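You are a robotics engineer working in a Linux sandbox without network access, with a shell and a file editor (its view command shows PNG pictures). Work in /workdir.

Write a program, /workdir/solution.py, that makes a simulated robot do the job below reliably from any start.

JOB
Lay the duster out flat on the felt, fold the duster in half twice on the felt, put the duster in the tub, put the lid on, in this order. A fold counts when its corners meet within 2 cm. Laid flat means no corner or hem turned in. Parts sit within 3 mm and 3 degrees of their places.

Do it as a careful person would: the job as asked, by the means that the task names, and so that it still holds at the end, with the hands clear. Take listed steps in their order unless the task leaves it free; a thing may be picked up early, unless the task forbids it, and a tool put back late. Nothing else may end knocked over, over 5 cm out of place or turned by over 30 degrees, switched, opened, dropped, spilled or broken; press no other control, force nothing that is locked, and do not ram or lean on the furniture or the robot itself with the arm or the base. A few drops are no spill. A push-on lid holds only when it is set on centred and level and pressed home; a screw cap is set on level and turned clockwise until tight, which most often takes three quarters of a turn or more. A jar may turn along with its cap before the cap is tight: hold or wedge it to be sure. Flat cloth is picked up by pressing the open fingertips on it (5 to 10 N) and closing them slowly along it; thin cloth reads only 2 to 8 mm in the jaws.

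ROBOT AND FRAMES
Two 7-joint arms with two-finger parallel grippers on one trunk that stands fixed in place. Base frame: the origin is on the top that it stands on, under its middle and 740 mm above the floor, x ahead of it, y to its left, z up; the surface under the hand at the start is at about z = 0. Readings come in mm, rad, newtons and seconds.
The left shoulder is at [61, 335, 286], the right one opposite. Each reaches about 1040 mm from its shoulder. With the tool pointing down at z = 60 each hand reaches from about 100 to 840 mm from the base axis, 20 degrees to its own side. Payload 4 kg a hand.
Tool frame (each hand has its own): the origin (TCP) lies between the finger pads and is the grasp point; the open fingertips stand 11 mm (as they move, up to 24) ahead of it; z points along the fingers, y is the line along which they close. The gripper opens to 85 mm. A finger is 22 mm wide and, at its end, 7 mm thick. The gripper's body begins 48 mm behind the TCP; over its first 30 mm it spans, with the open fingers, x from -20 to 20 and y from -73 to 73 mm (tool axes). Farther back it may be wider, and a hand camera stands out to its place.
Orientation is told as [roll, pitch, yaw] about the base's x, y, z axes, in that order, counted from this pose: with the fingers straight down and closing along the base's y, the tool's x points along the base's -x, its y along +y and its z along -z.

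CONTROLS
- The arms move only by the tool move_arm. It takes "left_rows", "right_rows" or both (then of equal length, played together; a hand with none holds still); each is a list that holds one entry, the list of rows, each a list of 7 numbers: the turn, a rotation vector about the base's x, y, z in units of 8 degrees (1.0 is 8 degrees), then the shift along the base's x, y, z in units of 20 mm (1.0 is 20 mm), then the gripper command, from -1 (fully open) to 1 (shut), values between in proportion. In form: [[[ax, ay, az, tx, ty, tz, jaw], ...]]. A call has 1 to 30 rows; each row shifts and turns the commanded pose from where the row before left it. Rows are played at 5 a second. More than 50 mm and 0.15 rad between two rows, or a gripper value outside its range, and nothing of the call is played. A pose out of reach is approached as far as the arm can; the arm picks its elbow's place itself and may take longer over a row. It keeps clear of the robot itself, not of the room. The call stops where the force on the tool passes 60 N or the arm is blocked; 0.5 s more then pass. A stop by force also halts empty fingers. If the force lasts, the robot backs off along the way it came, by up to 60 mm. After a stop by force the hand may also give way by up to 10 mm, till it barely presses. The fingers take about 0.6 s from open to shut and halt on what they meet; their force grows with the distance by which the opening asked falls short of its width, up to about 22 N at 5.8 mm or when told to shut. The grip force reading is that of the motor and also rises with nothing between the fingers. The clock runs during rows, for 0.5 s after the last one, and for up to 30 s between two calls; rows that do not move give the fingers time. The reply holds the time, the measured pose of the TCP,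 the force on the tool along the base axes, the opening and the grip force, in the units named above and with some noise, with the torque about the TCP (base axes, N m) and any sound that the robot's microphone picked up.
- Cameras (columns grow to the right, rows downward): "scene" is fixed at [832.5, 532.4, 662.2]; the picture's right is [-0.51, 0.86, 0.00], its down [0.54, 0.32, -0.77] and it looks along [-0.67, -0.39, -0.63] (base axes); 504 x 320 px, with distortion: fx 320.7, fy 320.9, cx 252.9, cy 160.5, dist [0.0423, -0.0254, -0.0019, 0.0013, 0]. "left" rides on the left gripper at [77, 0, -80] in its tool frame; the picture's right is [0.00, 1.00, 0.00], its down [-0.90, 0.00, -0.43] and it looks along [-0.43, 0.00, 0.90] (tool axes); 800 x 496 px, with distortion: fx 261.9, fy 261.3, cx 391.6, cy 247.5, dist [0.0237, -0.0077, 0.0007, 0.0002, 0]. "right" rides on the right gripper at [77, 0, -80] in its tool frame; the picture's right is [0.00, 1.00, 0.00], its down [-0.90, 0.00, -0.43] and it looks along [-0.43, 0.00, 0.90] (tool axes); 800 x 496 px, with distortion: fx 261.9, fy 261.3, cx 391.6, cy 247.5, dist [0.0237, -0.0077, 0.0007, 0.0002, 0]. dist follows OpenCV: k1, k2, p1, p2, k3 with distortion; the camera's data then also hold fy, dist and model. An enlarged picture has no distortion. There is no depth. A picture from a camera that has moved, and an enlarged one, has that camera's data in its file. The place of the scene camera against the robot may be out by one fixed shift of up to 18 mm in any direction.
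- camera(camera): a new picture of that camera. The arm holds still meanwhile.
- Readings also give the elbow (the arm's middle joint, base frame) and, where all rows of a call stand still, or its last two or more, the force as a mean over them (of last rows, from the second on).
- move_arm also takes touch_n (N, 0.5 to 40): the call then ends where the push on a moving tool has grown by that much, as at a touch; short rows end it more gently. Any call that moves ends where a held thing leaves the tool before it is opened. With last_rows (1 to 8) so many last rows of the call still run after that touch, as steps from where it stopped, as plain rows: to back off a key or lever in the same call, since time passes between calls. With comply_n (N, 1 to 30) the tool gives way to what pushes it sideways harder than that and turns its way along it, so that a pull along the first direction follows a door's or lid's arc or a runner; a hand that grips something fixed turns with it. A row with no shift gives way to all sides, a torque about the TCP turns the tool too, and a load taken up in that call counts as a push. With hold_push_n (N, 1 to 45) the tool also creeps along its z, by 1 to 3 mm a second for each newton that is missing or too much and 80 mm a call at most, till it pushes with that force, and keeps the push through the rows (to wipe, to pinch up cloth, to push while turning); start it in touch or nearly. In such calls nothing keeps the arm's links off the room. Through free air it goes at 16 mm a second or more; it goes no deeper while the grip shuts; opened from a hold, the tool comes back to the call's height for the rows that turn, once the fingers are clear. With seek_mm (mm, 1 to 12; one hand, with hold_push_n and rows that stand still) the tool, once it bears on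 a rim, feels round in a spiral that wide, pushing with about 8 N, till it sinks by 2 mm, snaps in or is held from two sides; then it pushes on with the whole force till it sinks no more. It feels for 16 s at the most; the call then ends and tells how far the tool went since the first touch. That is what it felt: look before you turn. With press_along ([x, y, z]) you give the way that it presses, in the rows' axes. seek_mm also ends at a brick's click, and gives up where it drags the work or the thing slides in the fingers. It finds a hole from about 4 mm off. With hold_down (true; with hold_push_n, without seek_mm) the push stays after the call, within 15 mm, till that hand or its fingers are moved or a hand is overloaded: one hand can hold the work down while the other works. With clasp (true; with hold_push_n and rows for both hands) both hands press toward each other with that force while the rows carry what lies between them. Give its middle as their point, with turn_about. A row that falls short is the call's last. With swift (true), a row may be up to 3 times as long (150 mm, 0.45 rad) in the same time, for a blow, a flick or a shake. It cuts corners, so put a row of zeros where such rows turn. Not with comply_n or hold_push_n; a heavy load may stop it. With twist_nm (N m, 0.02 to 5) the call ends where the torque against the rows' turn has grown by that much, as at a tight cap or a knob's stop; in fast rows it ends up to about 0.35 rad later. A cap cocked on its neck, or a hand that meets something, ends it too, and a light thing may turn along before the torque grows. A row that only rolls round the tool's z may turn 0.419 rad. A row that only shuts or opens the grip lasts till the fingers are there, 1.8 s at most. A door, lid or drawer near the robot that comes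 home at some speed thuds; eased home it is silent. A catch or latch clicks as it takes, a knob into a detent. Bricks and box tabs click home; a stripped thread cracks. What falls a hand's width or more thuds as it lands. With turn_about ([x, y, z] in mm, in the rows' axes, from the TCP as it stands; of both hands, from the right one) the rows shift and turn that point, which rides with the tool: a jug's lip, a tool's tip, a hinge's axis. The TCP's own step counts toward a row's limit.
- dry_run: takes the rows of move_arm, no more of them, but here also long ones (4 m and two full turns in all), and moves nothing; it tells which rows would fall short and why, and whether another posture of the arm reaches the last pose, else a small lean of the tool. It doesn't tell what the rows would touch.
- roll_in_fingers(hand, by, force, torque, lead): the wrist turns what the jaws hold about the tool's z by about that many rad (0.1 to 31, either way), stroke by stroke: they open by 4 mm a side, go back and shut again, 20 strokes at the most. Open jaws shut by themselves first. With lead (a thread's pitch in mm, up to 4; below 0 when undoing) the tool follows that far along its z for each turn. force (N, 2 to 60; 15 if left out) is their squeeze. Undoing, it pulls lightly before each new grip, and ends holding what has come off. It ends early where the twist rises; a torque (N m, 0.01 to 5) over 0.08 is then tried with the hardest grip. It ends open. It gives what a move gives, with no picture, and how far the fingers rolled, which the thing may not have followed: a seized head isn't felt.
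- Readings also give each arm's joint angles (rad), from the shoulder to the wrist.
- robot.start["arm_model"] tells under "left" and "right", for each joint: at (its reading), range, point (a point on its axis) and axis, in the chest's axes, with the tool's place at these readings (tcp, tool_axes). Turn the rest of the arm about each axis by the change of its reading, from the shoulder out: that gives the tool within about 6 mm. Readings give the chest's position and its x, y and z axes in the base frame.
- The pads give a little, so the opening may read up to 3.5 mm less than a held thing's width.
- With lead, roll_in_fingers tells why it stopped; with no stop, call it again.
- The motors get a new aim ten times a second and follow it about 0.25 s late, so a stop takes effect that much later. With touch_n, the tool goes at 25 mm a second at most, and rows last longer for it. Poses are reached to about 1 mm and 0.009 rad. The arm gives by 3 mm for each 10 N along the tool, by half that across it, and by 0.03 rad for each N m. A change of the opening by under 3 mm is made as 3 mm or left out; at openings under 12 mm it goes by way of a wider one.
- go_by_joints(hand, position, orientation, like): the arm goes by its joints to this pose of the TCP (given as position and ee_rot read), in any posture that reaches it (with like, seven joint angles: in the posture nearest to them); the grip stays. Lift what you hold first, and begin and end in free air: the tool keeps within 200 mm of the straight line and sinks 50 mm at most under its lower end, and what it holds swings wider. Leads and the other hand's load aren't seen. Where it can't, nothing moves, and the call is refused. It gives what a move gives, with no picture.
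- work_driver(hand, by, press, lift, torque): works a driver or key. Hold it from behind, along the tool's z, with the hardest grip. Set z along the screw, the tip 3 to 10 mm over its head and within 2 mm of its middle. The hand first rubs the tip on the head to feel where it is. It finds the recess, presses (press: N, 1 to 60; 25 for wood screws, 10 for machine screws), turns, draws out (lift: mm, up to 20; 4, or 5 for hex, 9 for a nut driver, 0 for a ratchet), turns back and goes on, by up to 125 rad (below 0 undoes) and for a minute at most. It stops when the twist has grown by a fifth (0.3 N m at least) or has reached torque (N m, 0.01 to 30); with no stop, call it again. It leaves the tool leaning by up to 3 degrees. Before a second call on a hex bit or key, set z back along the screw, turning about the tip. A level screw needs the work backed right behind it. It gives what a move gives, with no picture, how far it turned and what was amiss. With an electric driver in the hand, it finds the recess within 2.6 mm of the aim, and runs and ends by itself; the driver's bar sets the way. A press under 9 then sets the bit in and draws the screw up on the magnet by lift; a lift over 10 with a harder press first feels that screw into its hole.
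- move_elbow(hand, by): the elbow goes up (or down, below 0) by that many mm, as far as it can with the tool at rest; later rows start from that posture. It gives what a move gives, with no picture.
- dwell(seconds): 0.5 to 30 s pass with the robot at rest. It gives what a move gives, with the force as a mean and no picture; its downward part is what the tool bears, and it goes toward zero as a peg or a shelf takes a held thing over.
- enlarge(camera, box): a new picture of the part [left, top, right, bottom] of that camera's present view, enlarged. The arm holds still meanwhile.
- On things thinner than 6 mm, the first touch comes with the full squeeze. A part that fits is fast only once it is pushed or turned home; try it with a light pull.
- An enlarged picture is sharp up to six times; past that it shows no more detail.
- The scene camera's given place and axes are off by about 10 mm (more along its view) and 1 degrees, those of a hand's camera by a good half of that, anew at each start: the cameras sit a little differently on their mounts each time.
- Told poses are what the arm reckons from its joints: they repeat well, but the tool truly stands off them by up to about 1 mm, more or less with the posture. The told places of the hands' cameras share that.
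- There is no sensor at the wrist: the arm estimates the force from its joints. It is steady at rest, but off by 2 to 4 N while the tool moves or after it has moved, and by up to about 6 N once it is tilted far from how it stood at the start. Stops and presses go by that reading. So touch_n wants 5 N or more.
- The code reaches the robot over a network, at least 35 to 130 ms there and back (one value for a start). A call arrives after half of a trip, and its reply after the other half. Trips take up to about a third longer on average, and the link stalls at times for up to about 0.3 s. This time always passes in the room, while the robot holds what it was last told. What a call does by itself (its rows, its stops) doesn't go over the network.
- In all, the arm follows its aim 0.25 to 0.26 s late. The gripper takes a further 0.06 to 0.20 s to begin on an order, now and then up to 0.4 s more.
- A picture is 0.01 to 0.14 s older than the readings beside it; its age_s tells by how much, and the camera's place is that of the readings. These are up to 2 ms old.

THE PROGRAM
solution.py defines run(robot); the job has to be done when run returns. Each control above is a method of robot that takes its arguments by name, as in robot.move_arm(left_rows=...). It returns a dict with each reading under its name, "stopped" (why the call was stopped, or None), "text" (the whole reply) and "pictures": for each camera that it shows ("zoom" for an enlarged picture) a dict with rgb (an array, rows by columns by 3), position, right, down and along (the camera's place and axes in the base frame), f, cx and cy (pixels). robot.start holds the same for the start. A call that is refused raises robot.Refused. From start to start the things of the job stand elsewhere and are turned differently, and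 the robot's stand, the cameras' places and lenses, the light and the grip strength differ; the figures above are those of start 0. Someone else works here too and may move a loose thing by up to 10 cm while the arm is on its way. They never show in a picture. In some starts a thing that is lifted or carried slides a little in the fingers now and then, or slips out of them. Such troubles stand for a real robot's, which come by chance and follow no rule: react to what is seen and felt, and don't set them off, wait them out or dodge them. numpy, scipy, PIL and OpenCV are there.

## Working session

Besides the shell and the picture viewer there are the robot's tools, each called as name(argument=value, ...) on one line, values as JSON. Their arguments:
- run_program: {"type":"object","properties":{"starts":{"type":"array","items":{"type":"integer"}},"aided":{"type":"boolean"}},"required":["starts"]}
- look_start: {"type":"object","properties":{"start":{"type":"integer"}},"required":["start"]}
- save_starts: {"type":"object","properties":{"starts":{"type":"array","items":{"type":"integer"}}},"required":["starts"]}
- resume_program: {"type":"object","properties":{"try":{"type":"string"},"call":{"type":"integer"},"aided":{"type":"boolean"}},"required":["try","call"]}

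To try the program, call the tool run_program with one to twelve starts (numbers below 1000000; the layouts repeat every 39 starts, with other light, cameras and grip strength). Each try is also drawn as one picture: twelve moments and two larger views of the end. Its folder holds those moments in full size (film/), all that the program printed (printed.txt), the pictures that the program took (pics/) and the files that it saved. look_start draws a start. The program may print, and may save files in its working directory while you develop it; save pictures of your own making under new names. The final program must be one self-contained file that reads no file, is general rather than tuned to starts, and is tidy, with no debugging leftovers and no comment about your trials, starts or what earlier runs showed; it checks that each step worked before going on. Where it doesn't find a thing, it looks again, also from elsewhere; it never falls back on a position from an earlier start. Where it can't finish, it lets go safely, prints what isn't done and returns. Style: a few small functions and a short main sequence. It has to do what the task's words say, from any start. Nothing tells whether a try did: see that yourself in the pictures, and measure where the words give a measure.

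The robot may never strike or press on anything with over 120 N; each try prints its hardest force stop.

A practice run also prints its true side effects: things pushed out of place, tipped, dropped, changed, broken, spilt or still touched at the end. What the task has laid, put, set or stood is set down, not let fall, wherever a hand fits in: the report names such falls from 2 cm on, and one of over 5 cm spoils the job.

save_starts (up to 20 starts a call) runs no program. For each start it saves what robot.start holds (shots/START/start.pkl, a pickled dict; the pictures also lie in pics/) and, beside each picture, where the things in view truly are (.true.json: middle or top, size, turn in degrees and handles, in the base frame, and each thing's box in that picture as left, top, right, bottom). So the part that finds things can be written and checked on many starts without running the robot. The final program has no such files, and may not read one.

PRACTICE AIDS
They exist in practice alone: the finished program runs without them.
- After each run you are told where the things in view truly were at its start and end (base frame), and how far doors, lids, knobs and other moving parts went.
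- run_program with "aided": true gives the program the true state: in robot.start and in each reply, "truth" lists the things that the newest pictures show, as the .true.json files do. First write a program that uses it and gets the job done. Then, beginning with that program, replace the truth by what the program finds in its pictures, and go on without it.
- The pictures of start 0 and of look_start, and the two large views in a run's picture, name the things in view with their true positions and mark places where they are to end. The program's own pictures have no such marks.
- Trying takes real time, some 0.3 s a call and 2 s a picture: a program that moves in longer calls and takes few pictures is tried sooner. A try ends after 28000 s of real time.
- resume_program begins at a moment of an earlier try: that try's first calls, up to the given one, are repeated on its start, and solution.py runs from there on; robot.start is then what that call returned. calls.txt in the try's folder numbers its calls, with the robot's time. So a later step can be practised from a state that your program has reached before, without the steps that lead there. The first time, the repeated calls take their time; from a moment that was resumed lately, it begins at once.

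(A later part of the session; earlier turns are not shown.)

View /workdir/view/m.png

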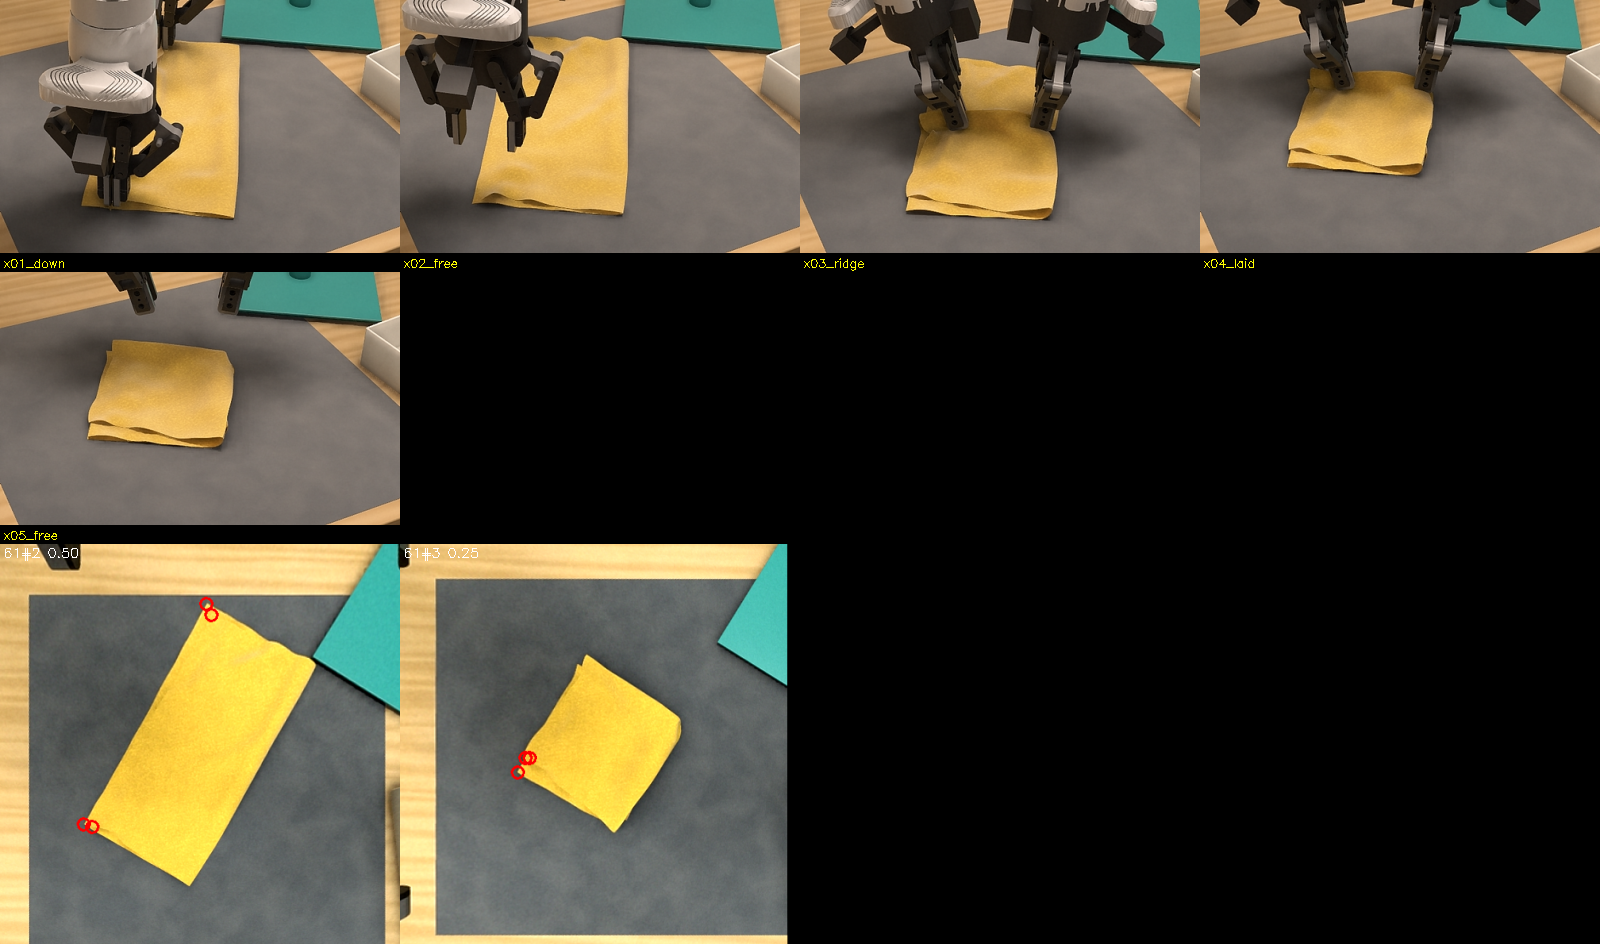

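```bash
cd /workdir; ls; wc -l src/*; cat src/a_head.py src/b_vision.py
```

```text
dev
pics
runs
shots
solution.py
src
src_080
src_096
src_097
src_098
start0
view
   65 src/a_head.py
  202 src/b_vision.py
  201 src/c_motion.py
  228 src/d_bench.py
  400 src/e_cloth.py
  214 src/f_fold.py
  246 src/f_tub.py
  139 src/z_dev.py
 1695 total
"""Spread the duster on the felt, fold it twice, put it in the tub and put the lid on.

Places and directions on the table are complex numbers (x + iy, mm, base frame); angles are in rad.
"""
from collections import namedtuple
from contextlib import suppress
from itertools import permutations, product

import cv2
import numpy as np
from scipy.ndimage import gaussian_filter1d, maximum_filter1d
from scipy.optimize import least_squares
from scipy.spatial.transform import Rotation

Square = namedtuple('Square', 'at axis side')
Kind = namedtuple('Kind', 'name side top edge_colour')  # edge_colour: RGB mix that rises on leaving it
Pose = namedtuple('Pose', 'at z yaw lean')  # of the shut fingertips; lean points the way they slant
Grip = namedtuple('Grip', 'at inward')  # middle between the open fingers; the line they close along
Corner = namedtuple('Corner', 'at inward angle blunt index')
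Lay = namedtuple('Lay', 'length run behind spots')  # what hangs; how far it is drawn; hands to its middle; (cost, middle, way)s
Move = namedtuple('Move', 'grips ahead lay')  # ahead points from the cloth to the side that it is held by

FELT = Kind('felt', 420, 0, (1, 0, -1))
TUB = Kind('tub', 190, 50, (0, 0, -1))
FULL_TUB = TUB._replace(name='tub with the duster')
LID = Kind('lid', 192, 10, (2, -2, 0))
SEATED_LID = LID._replace(top=53)
DUSTER_SIDE = 297
FELT_TO_WALL = 540
PATIENCE = 2400  # seconds for the work on the duster
QUARTERS = 1j ** np.arange(4)

HANDS = ('left', 'right')
OTHER = {'left': 'right', 'right': 'left'}
SHOULDER = {'left': 61 + 335j, 'right': 61 - 335j}
SHOULDER_Z, UPPER_ARM, FOREARM, WRIST_TO_TIP, TCP_TO_TIP, OPEN = 286, 421, 314, 333, 24, 85
MAST = -12 + 0j


class Hitch(Exception):
    """A step went wrong in a way that another try may mend."""


def unit(v):
    return v / abs(v)


def along(v, direction):
    return (v * np.conj(direction)).real


def xyz(at, z):
    return np.stack(np.broadcast_arrays(np.real(at), np.imag(at), z), -1).astype(float)


def grid(centre, half, step, axis=1):
    line = np.arange(-half, half + step / 2, step)
    return centre + axis * (line[None, :] + 1j * line[:, None])


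def outside(square, points):
    """How far the points lie outside the square; below zero inside it."""
    local = (points - square.at) / square.axis
    return np.maximum(abs(local.real), abs(local.imag)) - square.side / 2


# ---------------------------------------------------------------- pictures

class View:
    """A picture with its camera's geometry; `mount` corrects the camera's told place and axes."""

    def __init__(self, picture, mount=np.zeros(6)):
        self.picture, self.mount = picture, mount
        self.rgb = np.asarray(picture['rgb'], np.float32)
        self.red, self.blue, self.light = tones(self.rgb)
        self.wood = (abs(self.red) < 0.08) & (abs(self.blue) < 0.1) & (self.light > -0.35)
        self.warm = (self.red > -0.13) & (self.red < 0.15) & (self.light > -1.6)

    def frame(self, mount):
        told = np.array([self.picture[k] for k in ('right', 'down', 'along')], float)
        axes = Rotation.from_rotvec(mount[3:] / 1000).as_matrix() @ told
        return np.array(self.picture['position']) + mount[:3] @ told, axes

    def rays(self, points, z):
        place, axes = self.frame(self.mount)
        return (xyz(points, z) - place) @ axes.T

    def landing(self, rays, z, mount):
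        place, axes = self.frame(mount)
        ways = rays @ axes
        hits = place + ways * ((z - place[2]) / ways[:, 2])[:, None]
        return hits[:, 0] + 1j * hits[:, 1]

    def read(self, image, points, z):
        """The image's values at these points of the level plane z; zero where they are not in view."""
        lens, rays = self.picture, self.rays(points, z)
        x, y = (rays[..., i] / np.maximum(rays[..., 2], 1) for i in (0, 1))
        k1, k2, p1, p2 = lens.get('dist', np.zeros(5))[:4]
        r2 = x * x + y * y
        radial = 1 + k1 * r2 + k2 * r2 * r2
        u = lens['cx'] + lens['f'] * (x * radial + 2 * p1 * x * y + p2 * (r2 + 2 * x * x))
        v = lens['cy'] + lens.get('fy', lens['f']) * (y * radial + 2 * p2 * x * y + p1 * (r2 + 2 * y * y))
        u[r2 > 3.5] = -9
        return cv2.remap(np.float32(image), np.float32(u), np.float32(v), cv2.INTER_LINEAR)

    def shows(self, kind):
        """Which pixels have that thing's colour."""
        if kind.name == 'lid':
            return self.red < -0.35
        grey = (abs(self.red + 0.19) < 0.08) & (abs(self.blue - 0.36) < 0.14)
        if kind is FELT:
            return grey & (abs(self.light + 0.5) < 0.4)
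        return grey & (self.light > 0) | (kind is FULL_TUB) & self.warm & (self.blue < -0.16)


def tones(rgb):
    """Log redness, blueness and lightness of each pixel, counted from those of the wooden top."""
    log = np.log(cv2.GaussianBlur(rgb, (0, 0), 0.7) + 4)
    tone = np.dstack([log[..., 0] - log[..., 1], log[..., 2] - log[..., 1], log[..., 1]])
    sample, wood = tone[::4, ::4].reshape(-1, 3), np.array([0.19, -0.37, 5.1])
    for spread in (0.15, 0.1, 0.07):
        like = sample[(abs(sample - wood) < [spread, spread, 0.4]).all(1)]
        if len(like) > 100:
            wood = np.median(like, 0)
    return np.moveaxis(tone - wood.astype(np.float32), -1, 0)


def search(views, kind, around, radius):
    """The square of that kind that fits the views best, to some mm, or None."""
    step = 6
    points = grid(around, radius + kind.side * 0.7, step)
    votes = sum(view.read(view.shows(kind) - (1.0 * view.wood if kind is FELT else 0.5 * ~view.shows(kind)), points, kind.top)
                for view in views)
    size, box = len(points), round(kind.side / step) | 1
    middle, found = (size - 1) / 2, []
    for degrees in range(0, 90, 2):
        turned = cv2.warpAffine(votes, cv2.getRotationMatrix2D((middle, middle), degrees, 1), (size, size))
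        inner, outer = (cv2.boxFilter(turned, -1, (n, n), normalize=False, borderType=cv2.BORDER_CONSTANT)
                        for n in (box, box + 8))
        _, score, _, (col, row) = cv2.minMaxLoc(2 * inner - outer)
        axis = np.exp(1j * np.radians(degrees))
        found.append((score, Square(around + axis * step * complex(col - middle, row - middle), axis, kind.side)))
    score, square = max(found, key=lambda entry: entry[0])
    return square if score > 0.3 * box * box else None


def edge_rays(view, kind, square, span):
    """Camera rays to the colour edges near the square's sides, and the side that each belongs to."""
    offsets = np.arange(-span - 2, span + 2.1, 0.5)
    sides = np.repeat(QUARTERS, 40)
    feet = square.side * (0.5 + 1j * np.tile(np.linspace(-0.46, 0.46, 40), 4))
    points = square.at + square.axis * sides[:, None] * (feet[:, None] + offsets)
    profile = view.read(view.rgb @ np.float32(kind.edge_colour), points, kind.top)
    in_view = view.read(view.light > -1.2, points, kind.top)[:, :len(offsets) // 2 + 4].min(1) > 0.9
    slope = gaussian_filter1d(profile, 1.5, axis=1, order=1)
    rows, peak = np.arange(len(feet)), slope[:, 3:-3].argmax(1) + 3
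    before, top, after = (slope[rows, peak + k] for k in (-1, 0, 1))
    shift = 0.5 * np.clip((before - after) / np.minimum(2 * (before - 2 * top + after), -1e-6), -1, 1)
    good = in_view & (top > 3)
    return view.rays(points[rows, peak] + square.axis * sides * shift, kind.top)[good], sides[good]


def refine(views, kind, square, calibrate=False):
    """Fits the square to its edges: with its apparent size, or else with the camera's mount. None if unseen."""
    for span in (16, 7, 3):
        edges = [edge_rays(view, kind, square, span) for view in views]

        def misses(x):
            mount = x[3:] if calibrate else views[0].mount
            side = kind.side if calibrate else x[3]
            gaps = [along(view.landing(rays, kind.top, mount) - complex(*x[:2]), sides * np.exp(1j * x[2])) - side / 2
                    for view, (rays, sides) in zip(views, edges)]
            softened = np.arcsinh(np.concatenate(gaps) * 9 / span) * span / 9
            return np.r_[softened, x[3:] / 8 if calibrate else (side - kind.side) / 20]

        start = [square.at.real, square.at.imag, np.angle(square.axis), *(views[0].mount if calibrate else [square.side])]
        fit = least_squares(misses, start, x_scale='jac')
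        square = Square(complex(*fit.x[:2]), np.exp(1j * fit.x[2]), kind.side if calibrate else fit.x[3])
        for view in views if calibrate else ():
            view.mount = fit.x[3:]
    return square if (abs(fit.fun) < 0.6).sum() > 50 * len(views) else None


def locate(view, kind, around, radius):
    """The square of that kind near that place, as exactly as the view shows it, or None."""
    rough = search([view], kind, around, radius)
    return rough and (refine([view], kind, rough) or rough)


def strayed(view, kind, square):
    """Whether the view shows much of that thing beside the place where it should be."""
    points = grid(square.at, kind.side / 2 + 100, 5, square.axis)
    seen = view.read(view.shows(kind), points, 0) * view.read(view.shows(kind), points, kind.top)
    return seen[outside(square, points) > 12].sum() * 5 ** 2 > 1000


def duster_ring(views, around, radius, step, felt, tub):
    """The duster's outline on the table as points 2 mm apart, anticlockwise, or None."""
    points = grid(around, radius, step)
    limit = np.where(outside(felt, points) < -3 * step, 0.03, -0.16)
    mask = np.zeros(points.shape, bool)
    for view in views:
        mask |= (view.read(view.blue, points, 2) < limit) & (view.read(view.warm, points, 2) > 0.5)
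    if tub:
        mask &= outside(tub, points) > 0
    mask = cv2.morphologyEx(np.uint8(mask), cv2.MORPH_OPEN, np.ones((2, 2) if step > 3 else (3, 3)))
    contours = cv2.findContours(mask, cv2.RETR_EXTERNAL, cv2.CHAIN_APPROX_NONE)[0]
    contour = max(contours, key=cv2.contourArea, default=None)
    if contour is None or cv2.contourArea(contour) * step ** 2 < 3000:
        return None
    ring = gaussian_filter1d(points[contour[:, 0, 1], contour[:, 0, 0]], 1, mode='wrap')
    ring = ring if area(ring) > 0 else ring[::-1]
    way = np.cumsum(abs(ring - np.roll(ring, 1)))
    return np.interp(np.arange(0, way[-1], 2), way, ring, period=way[-1])


def area(ring):
    return (np.conj(ring) * np.roll(ring, -1)).imag.sum() / 2


def corners_of(ring):
    """The outline's jutting corners in their order; blunt is how much of the tip is missing."""
    turn = np.angle((np.roll(ring, -12) - ring) / (ring - np.roll(ring, 12)))
    corners = []
    for index in np.flatnonzero((turn > 0.5) & (turn == maximum_filter1d(turn, 19, mode='wrap'))):
        near = np.roll(ring, -index)
        before, after = near[-13:-5].mean(), near[6:14].mean()
        back, forth = unit(near[-23:-15].mean() - before), unit(near[16:24].mean() - after)
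        angle = np.angle(back / forth) % (2 * np.pi)
        if 0.2 < angle < 2.7:
            inward = unit(back + forth)
            tip = min(near[np.arange(-8, 9)], key=lambda point: along(point, inward))
            corners.append(Corner(tip, inward, angle, along(tip - crossing(before, back, after, forth), inward), index))
    return corners


def sides_of(ring, corners):
    """(corner, next corner, how far the outline between them strays from straight) all round."""
    for a, b in zip(corners, corners[1:] + corners[:1]):
        if a is not b:
            points = np.roll(ring, -a.index)[:(b.index - a.index) % len(ring)]
            yield a, b, abs(along(points - a.at, 1j * unit(b.at - a.at))).max()


def quad_of(ring):
    """Where the lines along the four sides of a roughly oblong outline meet, anticlockwise, a longest side first."""
    box = cv2.boxPoints(cv2.minAreaRect(np.float32(np.c_[ring.real, ring.imag]))) @ [1, 1j]
    ends = sorted(np.argmin(abs(ring - corner)) for corner in box)
    lines = []
    for first, last in zip(ends, ends[1:] + [ends[0] + len(ring)]):
        stretch = np.take(ring, np.linspace(first, last + 1, 40).astype(int), mode='wrap')
        lines.append((stretch[5:20].mean(), stretch[20:35].mean() - stretch[5:20].mean()))
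    quad = np.array([crossing(*lines[k - 1], *lines[k]) for k in range(4)])
    return np.roll(quad, -np.argmax(abs(np.roll(quad, -1) - quad)))


def crossing(point, way, other_point, other_way):
    return point + way * along(other_point - point, 1j * other_way) / (along(way, 1j * other_way) or 1e-9)


def still_there(view, ring, near, slack):
    """Whether the duster's outline near that place is still where the ring has it."""
    outward = -1j * unit(np.roll(ring, -3) - np.roll(ring, 3))
    points = (ring + outward * np.array([[-slack], [slack]]))[:, abs(ring - near) < 170]
    inner, outer = view.read(view.blue < -0.16, points, 2) > 0.5
    clear = view.read(view.light > -1, points, 2).min(0) > 0.9
    return ((~inner | outer) & clear).sum() <= 0.3 * clear.sum() + 2
```

```bash
cd /workdir; cat src/c_motion.py src/d_bench.py
```

```text
# ---------------------------------------------------------------- arms

# Balls (x, y, height over the fingertips, radius) that cover a hand with its camera.
HAND_BALLS = np.array([(0, y * side, z, r) for y, z, r in ((20, 12, 10), (32, 50, 18), (44, 85, 20)) for side in (1, -1)]
                      + [(0, 0, z, 42) for z in (115, 165, 220, 275, 333)]
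                      + [(-77, 0, 112, 24), (36, 0, 130, 22), (-60, 20, 195, 30), (-60, -20, 195, 30)], float)
MAST_BALLS = np.array([(-10, 0, 30, 46), (35, 0, 90, 26), (-20, 0, 90, 30), (-70, 0, 90, 26), (-110, 0, 90, 26)]
                      + [(-15 - 0.27 * z, 0, 100 + z, 20) for z in range(30, 700, 45)], float)
BASE_BALLS = np.array([(60, y, z, 48) for y in (330, -330) for z in range(30, 320, 55)], float)
JOINT_7_SENSE = {'left': -1, 'right': 1}
ANY_LEAN = [0j] + [size * np.exp(1j * way) for size in np.arange(0.15, 0.95, 0.15) for way in np.arange(12) * np.pi / 6]
SIDE_LEAN = 0.12 * np.array([0, 1, -1, 2, -2, 3, -3, 4, -4, 5, -5])
OUT = 14  # the cost from which a pose or a plan is not tried


def tilt(lean):
    return Rotation.from_rotvec([lean.imag, -lean.real, 0])


def attitude(pose):
    return tilt(complex(pose.lean)) * Rotation.from_rotvec([0, 0, pose.yaw])


def backed_off(pose, distance):
    x, y, z = attitude(pose).apply([0, 0, distance])
    return pose._replace(at=pose.at + complex(x, y), z=pose.z + z)


def raised(poses, by):
    return {hand: pose._replace(z=pose.z + by) for hand, pose in poses.items()}


def between(a, b, share):
    return Pose(*(p + (q - p) * share for p, q in zip(a, b)))


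def distance(a, b):
    return np.hypot(abs(b.at - a.at), b.z - a.z)


def bearing(hand, at):
    return np.angle(at - SHOULDER[hand])


def wound(hand, at, yaw):
    """The same yaw, wound so that it lies in the last joint's range."""
    return bearing(hand, at) - (bearing(hand, at) - yaw) % (2 * np.pi)


def arm_balls(hand, pose):
    """Balls that cover the hand and the arm with its elbow up, and how far the posture nears the arm's limits."""
    turn = attitude(pose).as_matrix()
    tip, shoulder = xyz(pose.at, pose.z), xyz(SHOULDER[hand], SHOULDER_Z)
    wrist = tip + turn[:, 2] * WRIST_TO_TIP
    out, span = complex(*(wrist - shoulder)[:2]), np.linalg.norm(wrist - shoulder)
    rise = np.arctan2(wrist[2] - SHOULDER_Z, abs(out)) + np.arccos(
        np.clip((span ** 2 + UPPER_ARM ** 2 - FOREARM ** 2) / (2 * span * UPPER_ARM), -1, 1))
    elbow = shoulder + UPPER_ARM * xyz(unit(out) * np.cos(rise), np.sin(rise))
    bend = np.arccos((elbow - wrist) @ turn[:, 2] / np.linalg.norm(elbow - wrist))
    excess = [(span - 700) / 10, (320 - span) / 15, (bend - 1.85) / 0.06, (-UPPER_ARM * np.cos(rise) - 40) / 25,
              (abs(pose.yaw - np.angle(out) + np.pi) - 2.2) / 0.2, (abs(np.angle(out)) - 2.4) / 0.2]
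    links = np.vstack([np.linspace(wrist, elbow, 6)[1:], np.linspace(elbow, shoulder, 7)[1:-1]])
    hand_part = np.c_[tip + HAND_BALLS[:, :3] @ turn.T, HAND_BALLS[:, 3]]
    return np.vstack([hand_part, np.c_[links, np.full(len(links), 46)]]), excess


def gap(a, b):
    return (np.linalg.norm(a[:, None, :3] - b[None, :, :3], axis=2) - a[:, None, 3] - b[None, :, 3]).min()


def crowding(poses):
    """The cost of the two arms being near each other or crossed."""
    if len(poses) < 2:
        return 0
    balls = [arm_balls(hand, pose)[0] for hand, pose in poses.items()]
    for arm in balls:
        arm[len(HAND_BALLS):, 3] += 20
    ways = {hand: pose.at - SHOULDER[hand] for hand, pose in poses.items()}
    crossed = all(along(SHOULDER[OTHER[hand]] - SHOULDER[hand], 1j * way) * along(poses[OTHER[hand]].at - SHOULDER[hand], 1j * way) < 0
                  for hand, way in ways.items())
    return max(0, (25 - gap(*balls)) / 7) ** 2 + 8 * crossed


class Arms:
    """Moves the hands along paths: lists of {hand: Pose}."""

    def __init__(self, robot):
        self.robot, self.state = robot, robot.start
        self.jaws = {hand: OPEN for hand in HANDS}

    def pose(self, hand):
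        turn = Rotation.from_euler('xyz', self.state[hand + '_ee_rot'])
        down = turn.apply([0, 0, -1])
        x, y, z = self.state[hand + '_position'] + TCP_TO_TIP * down
        lean = complex(*down[:2]) / np.sinc(np.arccos(np.clip(-down[2], -1, 1)) / np.pi)
        yaw = (tilt(lean).inv() * turn).as_rotvec()[2]
        near = bearing(hand, complex(x, y)) - np.pi + JOINT_7_SENSE[hand] * self.state[hand + '_joint angles'][6]
        return Pose(complex(x, y), z, near + np.angle(np.exp(1j * (yaw - near))), lean)

    def poses(self, hands=HANDS):
        return {hand: self.pose(hand) for hand in hands}

    def holds(self, hand):
        return self.jaws[hand] == 0 and self.state[hand + '_opening'] > 0.5

    def rows(self, path, step, turn):
        now, rows = self.poses({hand for stop in path for hand in stop}), {}
        for stop in path:
            goals = {**now, **stop}
            count = max(max(distance(a, b) / step, (abs(b.yaw - a.yaw) + abs(b.lean - a.lean)) / turn)
                        for a, b in zip(now.values(), goals.values()))
            for hand in now:
                poses = [between(now[hand], goals[hand], share) for share in np.linspace(0, 1, int(count) + 2)]
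                places = np.array([xyz(*backed_off(pose, TCP_TO_TIP)[:2]) for pose in poses])
                turns = [(attitude(b) * attitude(a).inv()).as_rotvec(degrees=True) for a, b in zip(poses, poses[1:])]
                rows.setdefault(hand, []).extend(
                    np.r_[t / 8, shift / 20, 1 - 2 * self.jaws[hand] / OPEN].tolist() for t, shift in zip(turns, np.diff(places, axis=0)))
            now = goals
        return rows

    def can_follow(self, path):
        for coarse in (1, 2, 4, 8):
            rows = self.rows(path, 120 * coarse, 0.5 * coarse)
            if max(map(len, rows.values())) <= 30:
                break
        try:
            reply = self.robot.dry_run(**{hand + '_rows': [some] for hand, some in rows.items()})
        except self.robot.Refused:
            return False
        return not any('fall short' in key for key in reply)

    def play(self, rows, **options):
        """Plays the rows; tells why they were stopped, if they were."""
        for first in range(0, max(map(len, rows.values())), 30):
            self.state = self.robot.move_arm(**{hand + '_rows': [some[first:first + 30]] for hand, some in rows.items()}, **options)
            if self.state['stopped']:
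                return self.state['stopped']

    def follow(self, path, step=40):
        """Follows the path to its end; cloth that only settles in the fingers does not end it."""
        holders = [hand for hand in HANDS if self.holds(hand)]
        stopped = self.play(self.rows(path, step, 0.14))
        if not all(map(self.holds, holders)):
            raise Hitch('the duster slipped out of the fingers')
        if stopped and holders and 'left the tool' in stopped:
            hand = holders[0]
            now, stops = self.pose(hand), [stop[hand] for stop in path if hand in stop]
            detours = [distance(a, now) + distance(now, b) - distance(a, b) for a, b in zip(stops, stops[1:])] + [10]
            return self.follow(path[(np.argmin(detours) + 1) % len(detours):], step)
        for hand, goal in path[-1].items():
            pose = self.pose(hand)
            if stopped or abs(pose.at - goal.at) > 8 or abs(pose.z - goal.z) > 15 or abs(pose.yaw - goal.yaw) > 0.1:
                raise Hitch(f'the {hand} hand did not get there: {stopped}')

    def feel(self, path, step, force):
        """Follows the path until a hand feels this force; tells whether it did."""
        return bool(self.play(self.rows(path, step, 0.14), touch_n=force))

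    def set_jaws(self, hands, opening):
        self.jaws.update({hand: opening for hand in hands})
        self.play({hand: [[0] * 6 + [1 - 2 * opening / OPEN]] * 2 for hand in hands})

    def rub(self, shifts, opening, force, settle):
        """Slowly sets the jaws while each hand shifts as given; with a force, the fingertips press down meanwhile."""
        change = max(abs(self.jaws[hand] - opening) for hand in shifts)
        rows, count = {}, int(change // 4.5) + 1 if change else 8
        for hand, shift in shifts.items():
            widths = np.r_[[self.jaws[hand]] * settle, np.linspace(self.jaws[hand], opening, count + 1)[1:], [opening] * 2]
            steps = np.r_[[0] * settle, [shift / count] * count, 0, 0] + 0.12 * (-1) ** np.arange(len(widths))
            rows[hand] = [[0, 0, 0, s.real / 20, s.imag / 20, 0, 1 - 2 * w / OPEN] for s, w in zip(steps + 0j, widths)]
            self.jaws[hand] = opening
        self.play(rows, **{'hold_push_n': force} if force else {})

    def right_elbows(self, hands):
        for hand in hands:
            wrist = backed_off(self.pose(hand), WRIST_TO_TIP).at
            elbow = complex(*self.state[hand + '_elbow'][:2])
            if abs(along(elbow - SHOULDER[hand], 1j * unit(wrist - SHOULDER[hand]))) > 90:
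                try:
                    self.state = self.robot.move_elbow(hand=hand, by=150)
                except self.robot.Refused:
                    pass


def air_way(hand, start, goal, height, swing):
    """Up to the height, across and down. Across is straight, or a swing round the shoulder at this share of the reach."""
    a, b = (pose._replace(z=max(pose.z, height)) for pose in (start, goal))
    way = [between(a, b, share) for share in np.linspace(0, 1, 4)]
    if swing:
        arc = np.exp(np.linspace(np.log(a.at - SHOULDER[hand]), np.log(b.at - SHOULDER[hand]), 4)) * [1, swing, swing, 1]
        way = [pose._replace(at=SHOULDER[hand] + at) for pose, at in zip(way, arc)]
    return way + [goal]


def air_paths(now, goals):
    """Paths through the air, the plainest first: the hands together, then one after the other."""
    for orders in ([None], list(permutations(goals)) * (len(goals) > 1)):
        for swings, height, order in product(product((0, 1, 0.65), repeat=len(goals)), (130, 300), orders):
            legs = {hand: air_way(hand, now[hand], goals[hand], height, swing) for hand, swing in zip(goals, swings)}
            yield [{hand: pose} for hand in order for pose in legs[hand]] if order else [dict(zip(legs, stop)) for stop in zip(*legs.values())]


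# ---------------------------------------------------------------- the workplace

class Bench:
    """What is known of the table and the things on it, and the hands that work there."""

    def __init__(self, robot):
        self.robot, self.arms = robot, Arms(robot)
        self.random = np.random.default_rng(0)
        self.mounts, self.creeps, self.last_held, self.hitches = {}, {}, [], 0
        self.felt = self.tub = self.lid = self.wall = self.duster = self.middle = self.view = self.drape = self.hem = None

    def has_time(self):
        self.arms.state = self.robot.dwell(seconds=0.5)
        return self.arms.state['t'] < PATIENCE

    def strain(self, hand, pose):
        """The cost of a pose, from the arm's limits and from nearness to things; 0 is easy."""
        balls, excess = arm_balls(hand, pose)
        at, z, radius = balls[:, 0] + 1j * balls[:, 1], balls[:, 2], balls[:, 3]
        gaps = [gap(balls, MAST_BALLS) - 10, gap(balls[:len(HAND_BALLS)], BASE_BALLS) - 10, (z - radius)[4:].min(),
                FELT_TO_WALL - 50 - (along(at - self.felt.at, self.wall) + radius).max()]
        for thing, top in ((self.tub, TUB.top), (self.lid, LID.top)):
            if thing and outside(thing, pose.at) > -55:
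                gaps.append((np.hypot(np.maximum(outside(thing, at), 0), np.maximum(z - top, 0)) - radius).min() - 14)
        return sum(max(0, e) ** 2 for e in excess + [(12 - g) / 5 for g in gaps])

    def stance(self, hand, pose, leans=ANY_LEAN, back=0):
        """(cost, pose) for the easiest of these leans, added to the pose's own and then backed off along the tool."""
        best = np.inf, pose
        for lean in leans:
            if abs(lean) ** 2 * 6 >= best[0]:
                break
            leant = backed_off(pose._replace(lean=pose.lean + lean), back)
            best = min(best, (abs(lean) ** 2 * 6 + self.strain(hand, leant), leant), key=cost_of)
        return best

    def trouble(self, path):
        """The worst strain and crowding on the way along the path."""
        now, worst = self.arms.poses(), 0
        for stop in path:
            goal = {**now, **stop}
            for share in (0.34, 0.67, 1) if goal != now else ():
                poses = {hand: between(now[hand], goal[hand], share) for hand in HANDS}
                worst = max(worst, crowding(poses) + sum(self.strain(hand, poses[hand]) for hand in stop))
            now = goal
        return worst

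    def travel(self, goals):
        """Takes the hands through the air to these poses, by a way that is clear of the room and the robot."""
        now, found = self.arms.poses(), []
        if max(self.strain(hand, goal) for hand, goal in goals.items()) > 2 * OUT:
            raise Hitch('there is no room for the arm')
        bound = max(crowding({**now, **ends}) + sum(self.strain(hand, ends[hand]) for hand in goals) for ends in (now, goals))
        for path in air_paths(now, goals):
            cost = self.trouble(path) - bound
            if cost > 1:
                found.append((cost, path))
            elif self.arms.can_follow(path):
                break
        else:
            path = next((path for cost, path in sorted(found, key=cost_of)[:5] if cost < OUT and self.arms.can_follow(path)), None)
            if not path:
                raise Hitch('no clear way for the ' + ' and '.join(goals) + ' arm')
        self.arms.follow(path)
        self.arms.right_elbows(goals)

    def resting(self, hand, busy):
        """A pose for this hand that is out of the way of the other one's poses."""
        now, taken = self.arms.pose(hand), np.vstack([arm_balls(OTHER[hand], pose)[0] for pose in busy])

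        def cost(pose):
            strain = max(self.strain(hand, stop) for stop in air_way(hand, now, pose, 130, 1)[1:])
            apart = gap(arm_balls(hand, pose)[0], taken)
            return strain + abs(pose.at - now.at) / 300 - min(abs(pose.at - busy[0].at), 450) / 60 - min(apart, 150) / 15
        places = SHOULDER[hand] + 380 * np.exp(1j * np.radians(np.arange(-105, 106, 15)))
        return min([Pose(at, 230, bearing(hand, at) - np.pi, 0j) for at in places] + [now] * int(now.z > 150), key=cost)

    def go(self, goals, then=()):
        """Takes hands to their goals, and an idle hand out of the way of these and of the path that follows."""
        for idle in set(HANDS) - set(goals):
            rest = self.resting(idle, [stop[OTHER[idle]] for stop in (goals, *then)])
            if rest != self.arms.pose(idle):
                goals = {**goals, idle: rest}
        try:
            self.travel(goals)
        except Hitch:
            self.make_room(goals)
            self.travel(goals)

    def make_room(self, goals):
        """Takes the empty hands apart; one that finds no clear way makes a short step to where it is less cramped."""
        for hand in [hand for hand in HANDS * 2 if not self.arms.holds(hand)]:
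            now, other = self.arms.pose(hand), OTHER[hand]
            try:
                self.travel({hand: self.resting(hand, [self.arms.pose(other), goals.get(other, self.arms.pose(other))])})
            except Hitch:
                steps = [now._replace(at=now.at + 80 * way, z=max(now.z, 100)) for way in np.exp(1j * np.pi / 4 * np.arange(8))]
                steps.sort(key=lambda step: self.trouble([{hand: step}]) + self.strain(hand, step) - abs(step.at - self.arms.pose(other).at) / 50)
                for step in steps[:3]:
                    if self.arms.can_follow([{hand: step}]):
                        self.arms.follow([{hand: step}], 20)
                        break

    def outlooks(self, at, back, hands=HANDS, axis=None):
        """(cost, hand, pose) for looking down on a place, the best first."""
        found = []
        for hand, way in product(hands, (axis or self.felt.axis) * QUARTERS):
            yaw = wound(hand, at, np.angle(way))
            cost, pose = self.stance(hand, Pose(at + way * (300 - back) / 3.5, 0, yaw, 0j), back=back)
            x, y, _ = attitude(pose).apply([-77, 0, 104])
            cost += (abs(pose.at + complex(x, y) - at) / 80) ** 2 + abs(yaw - self.arms.pose(hand).yaw) / 4
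            found.append((cost + abs(at - SHOULDER[hand]) / 500 + (hand not in self.mounts), hand, pose))
        return sorted(found, key=cost_of)

    def picture(self, camera, close=False):
        if close:
            picture = self.robot.enlarge(camera=camera, box=[140, 0, 660, 322])['pictures']['zoom']
        else:
            picture = self.robot.camera(camera=camera)['pictures'][camera]
        return View(picture, self.mounts.get(camera, np.zeros(6)))

    def view_from(self, outlooks, close=True):
        """A picture from the first of these outlooks that a hand gets to."""
        for _, hand, pose in outlooks[:4]:
            self.arms.jaws[hand] = OPEN
            try:
                self.go({hand: pose})
            except Hitch:
                continue
            self.view = self.picture(hand, close)
            return self.view
        raise Hitch('no hand gets to look there')

    def all_views(self):
        return [self.picture(camera) for camera in ('scene',) + HANDS]

    def calibrate(self, hand):
        """Finds the felt exactly, and how the hand's camera sits on its mount, from views of the felt's edges."""
        views, outlooks = [], self.outlooks(self.felt.at, 380, [hand])
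        ordered = sorted(outlooks[:3], key=lambda outlook: outlook[2].yaw)
        if abs(ordered[0][2].yaw - self.arms.pose(hand).yaw) > abs(ordered[-1][2].yaw - self.arms.pose(hand).yaw):
            ordered.reverse()
        for outlook in ordered:
            try:
                views.append(self.view_from([outlook], close=False))
            except Hitch:
                continue
        felt = len(views) > 1 and search(views, FELT, self.felt.at, 120)
        felt = felt and refine(views, FELT, felt, calibrate=True)
        if not felt:
            raise Hitch('the felt is not seen from above')
        self.felt, self.mounts[hand] = felt, views[0].mount
        return views

    def look_down(self, at, back, axis=None):
        """A close view of the place from above, by a calibrated camera."""
        hand = self.outlooks(at, back, axis=axis)[0][1]
        if hand not in self.mounts:
            self.calibrate(hand)
        return self.view_from(self.outlooks(at, back, [hand], axis))

    def measure(self, kind, guess):
        """The tub's or the lid's exact place, looked for near the guess and then all over the table."""
        for _ in range(4):
            if guess:
                view = self.look_down(guess.at, 235 + kind.top, guess.axis)
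                seen = search([view], kind, guess.at, 130)
                exact = seen and abs(seen.at - guess.at) < 30 and refine([view], kind, seen)
                if exact and abs(exact.side - kind.side) < 9:
                    return exact
            guess = guess and seen or search(self.all_views(), kind, self.felt.at, 550)
        raise Hitch(f'the {kind.name} is not to be seen')

    def keep_track(self, view):
        """Measures the tub or the lid anew if the view shows it away from its place."""
        for name, kind in (('tub', TUB), ('lid', LID)):
            if strayed(view, kind, getattr(self, name)):
                with suppress(Hitch):
                    setattr(self, name, self.measure(kind, getattr(self, name)))
                    plan_lays(self)

    def outline(self):
        """The duster's outline from above; it is looked for where it was last and then all over the table."""
        for _ in range(5):
            ring = duster_ring([self.look_down(self.duster, 300)], self.duster, 330, 1.2, self.felt, self.tub)
            if ring is not None and abs(ring.mean() - self.duster) < 70:
                self.duster = ring.mean()
                self.keep_track(self.view)
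                return ring
            if ring is None:
                ring = duster_ring(self.all_views(), self.felt.at, 650, 4, self.felt, self.tub)
            self.duster = self.felt.at + 300 * self.random.normal(size=2) @ [1, 1j] if ring is None else ring.mean()
        raise Hitch('the duster is not to be seen')


def cost_of(entry):
    return entry[0]


def survey(bench):
    """Looks for the things, and where one is missed, again with the cameras higher up and turned."""
    for turn in (0.6, -0.6, 1.2, 0):
        try:
            return find_things(bench)
        except Hitch:
            bench.arms.play(bench.arms.rows([{hand: pose._replace(z=330, yaw=bearing(hand, pose.at) - np.pi + turn)
                                              for hand, pose in bench.arms.poses().items()}], 40, 0.14))
    find_things(bench)


def find_things(bench):
    """Finds the felt, the wall, the tub, the lid and the duster."""
    views = bench.all_views()
    felt = bench.felt = search(views, FELT, 300, 700)
    if not felt:
        raise Hitch('the felt is not to be seen')
    tub, lid = search(views, TUB, felt.at, 450), search(views, LID, felt.at, 550)
    # The felt lies at the table's front edge, so nothing stands beyond that side; the wall is opposite.
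    standing = np.array([MAST, *SHOULDER.values()] + [thing.at for thing in (tub, lid) if thing]) - felt.at
    bench.wall = -min(felt.axis * QUARTERS, key=lambda way: along(standing, way).max())
    views += bench.calibrate(bench.outlooks((tub or felt).at, 285)[0][1])
    bench.tub = bench.measure(TUB, tub)
    bench.lid = bench.measure(LID, search(views, LID, felt.at, 550))
    ring = duster_ring(views, felt.at, 650, 4, bench.felt, bench.tub)
    bench.duster = felt.at if ring is None else ring.mean()
    plan_lays(bench)
```

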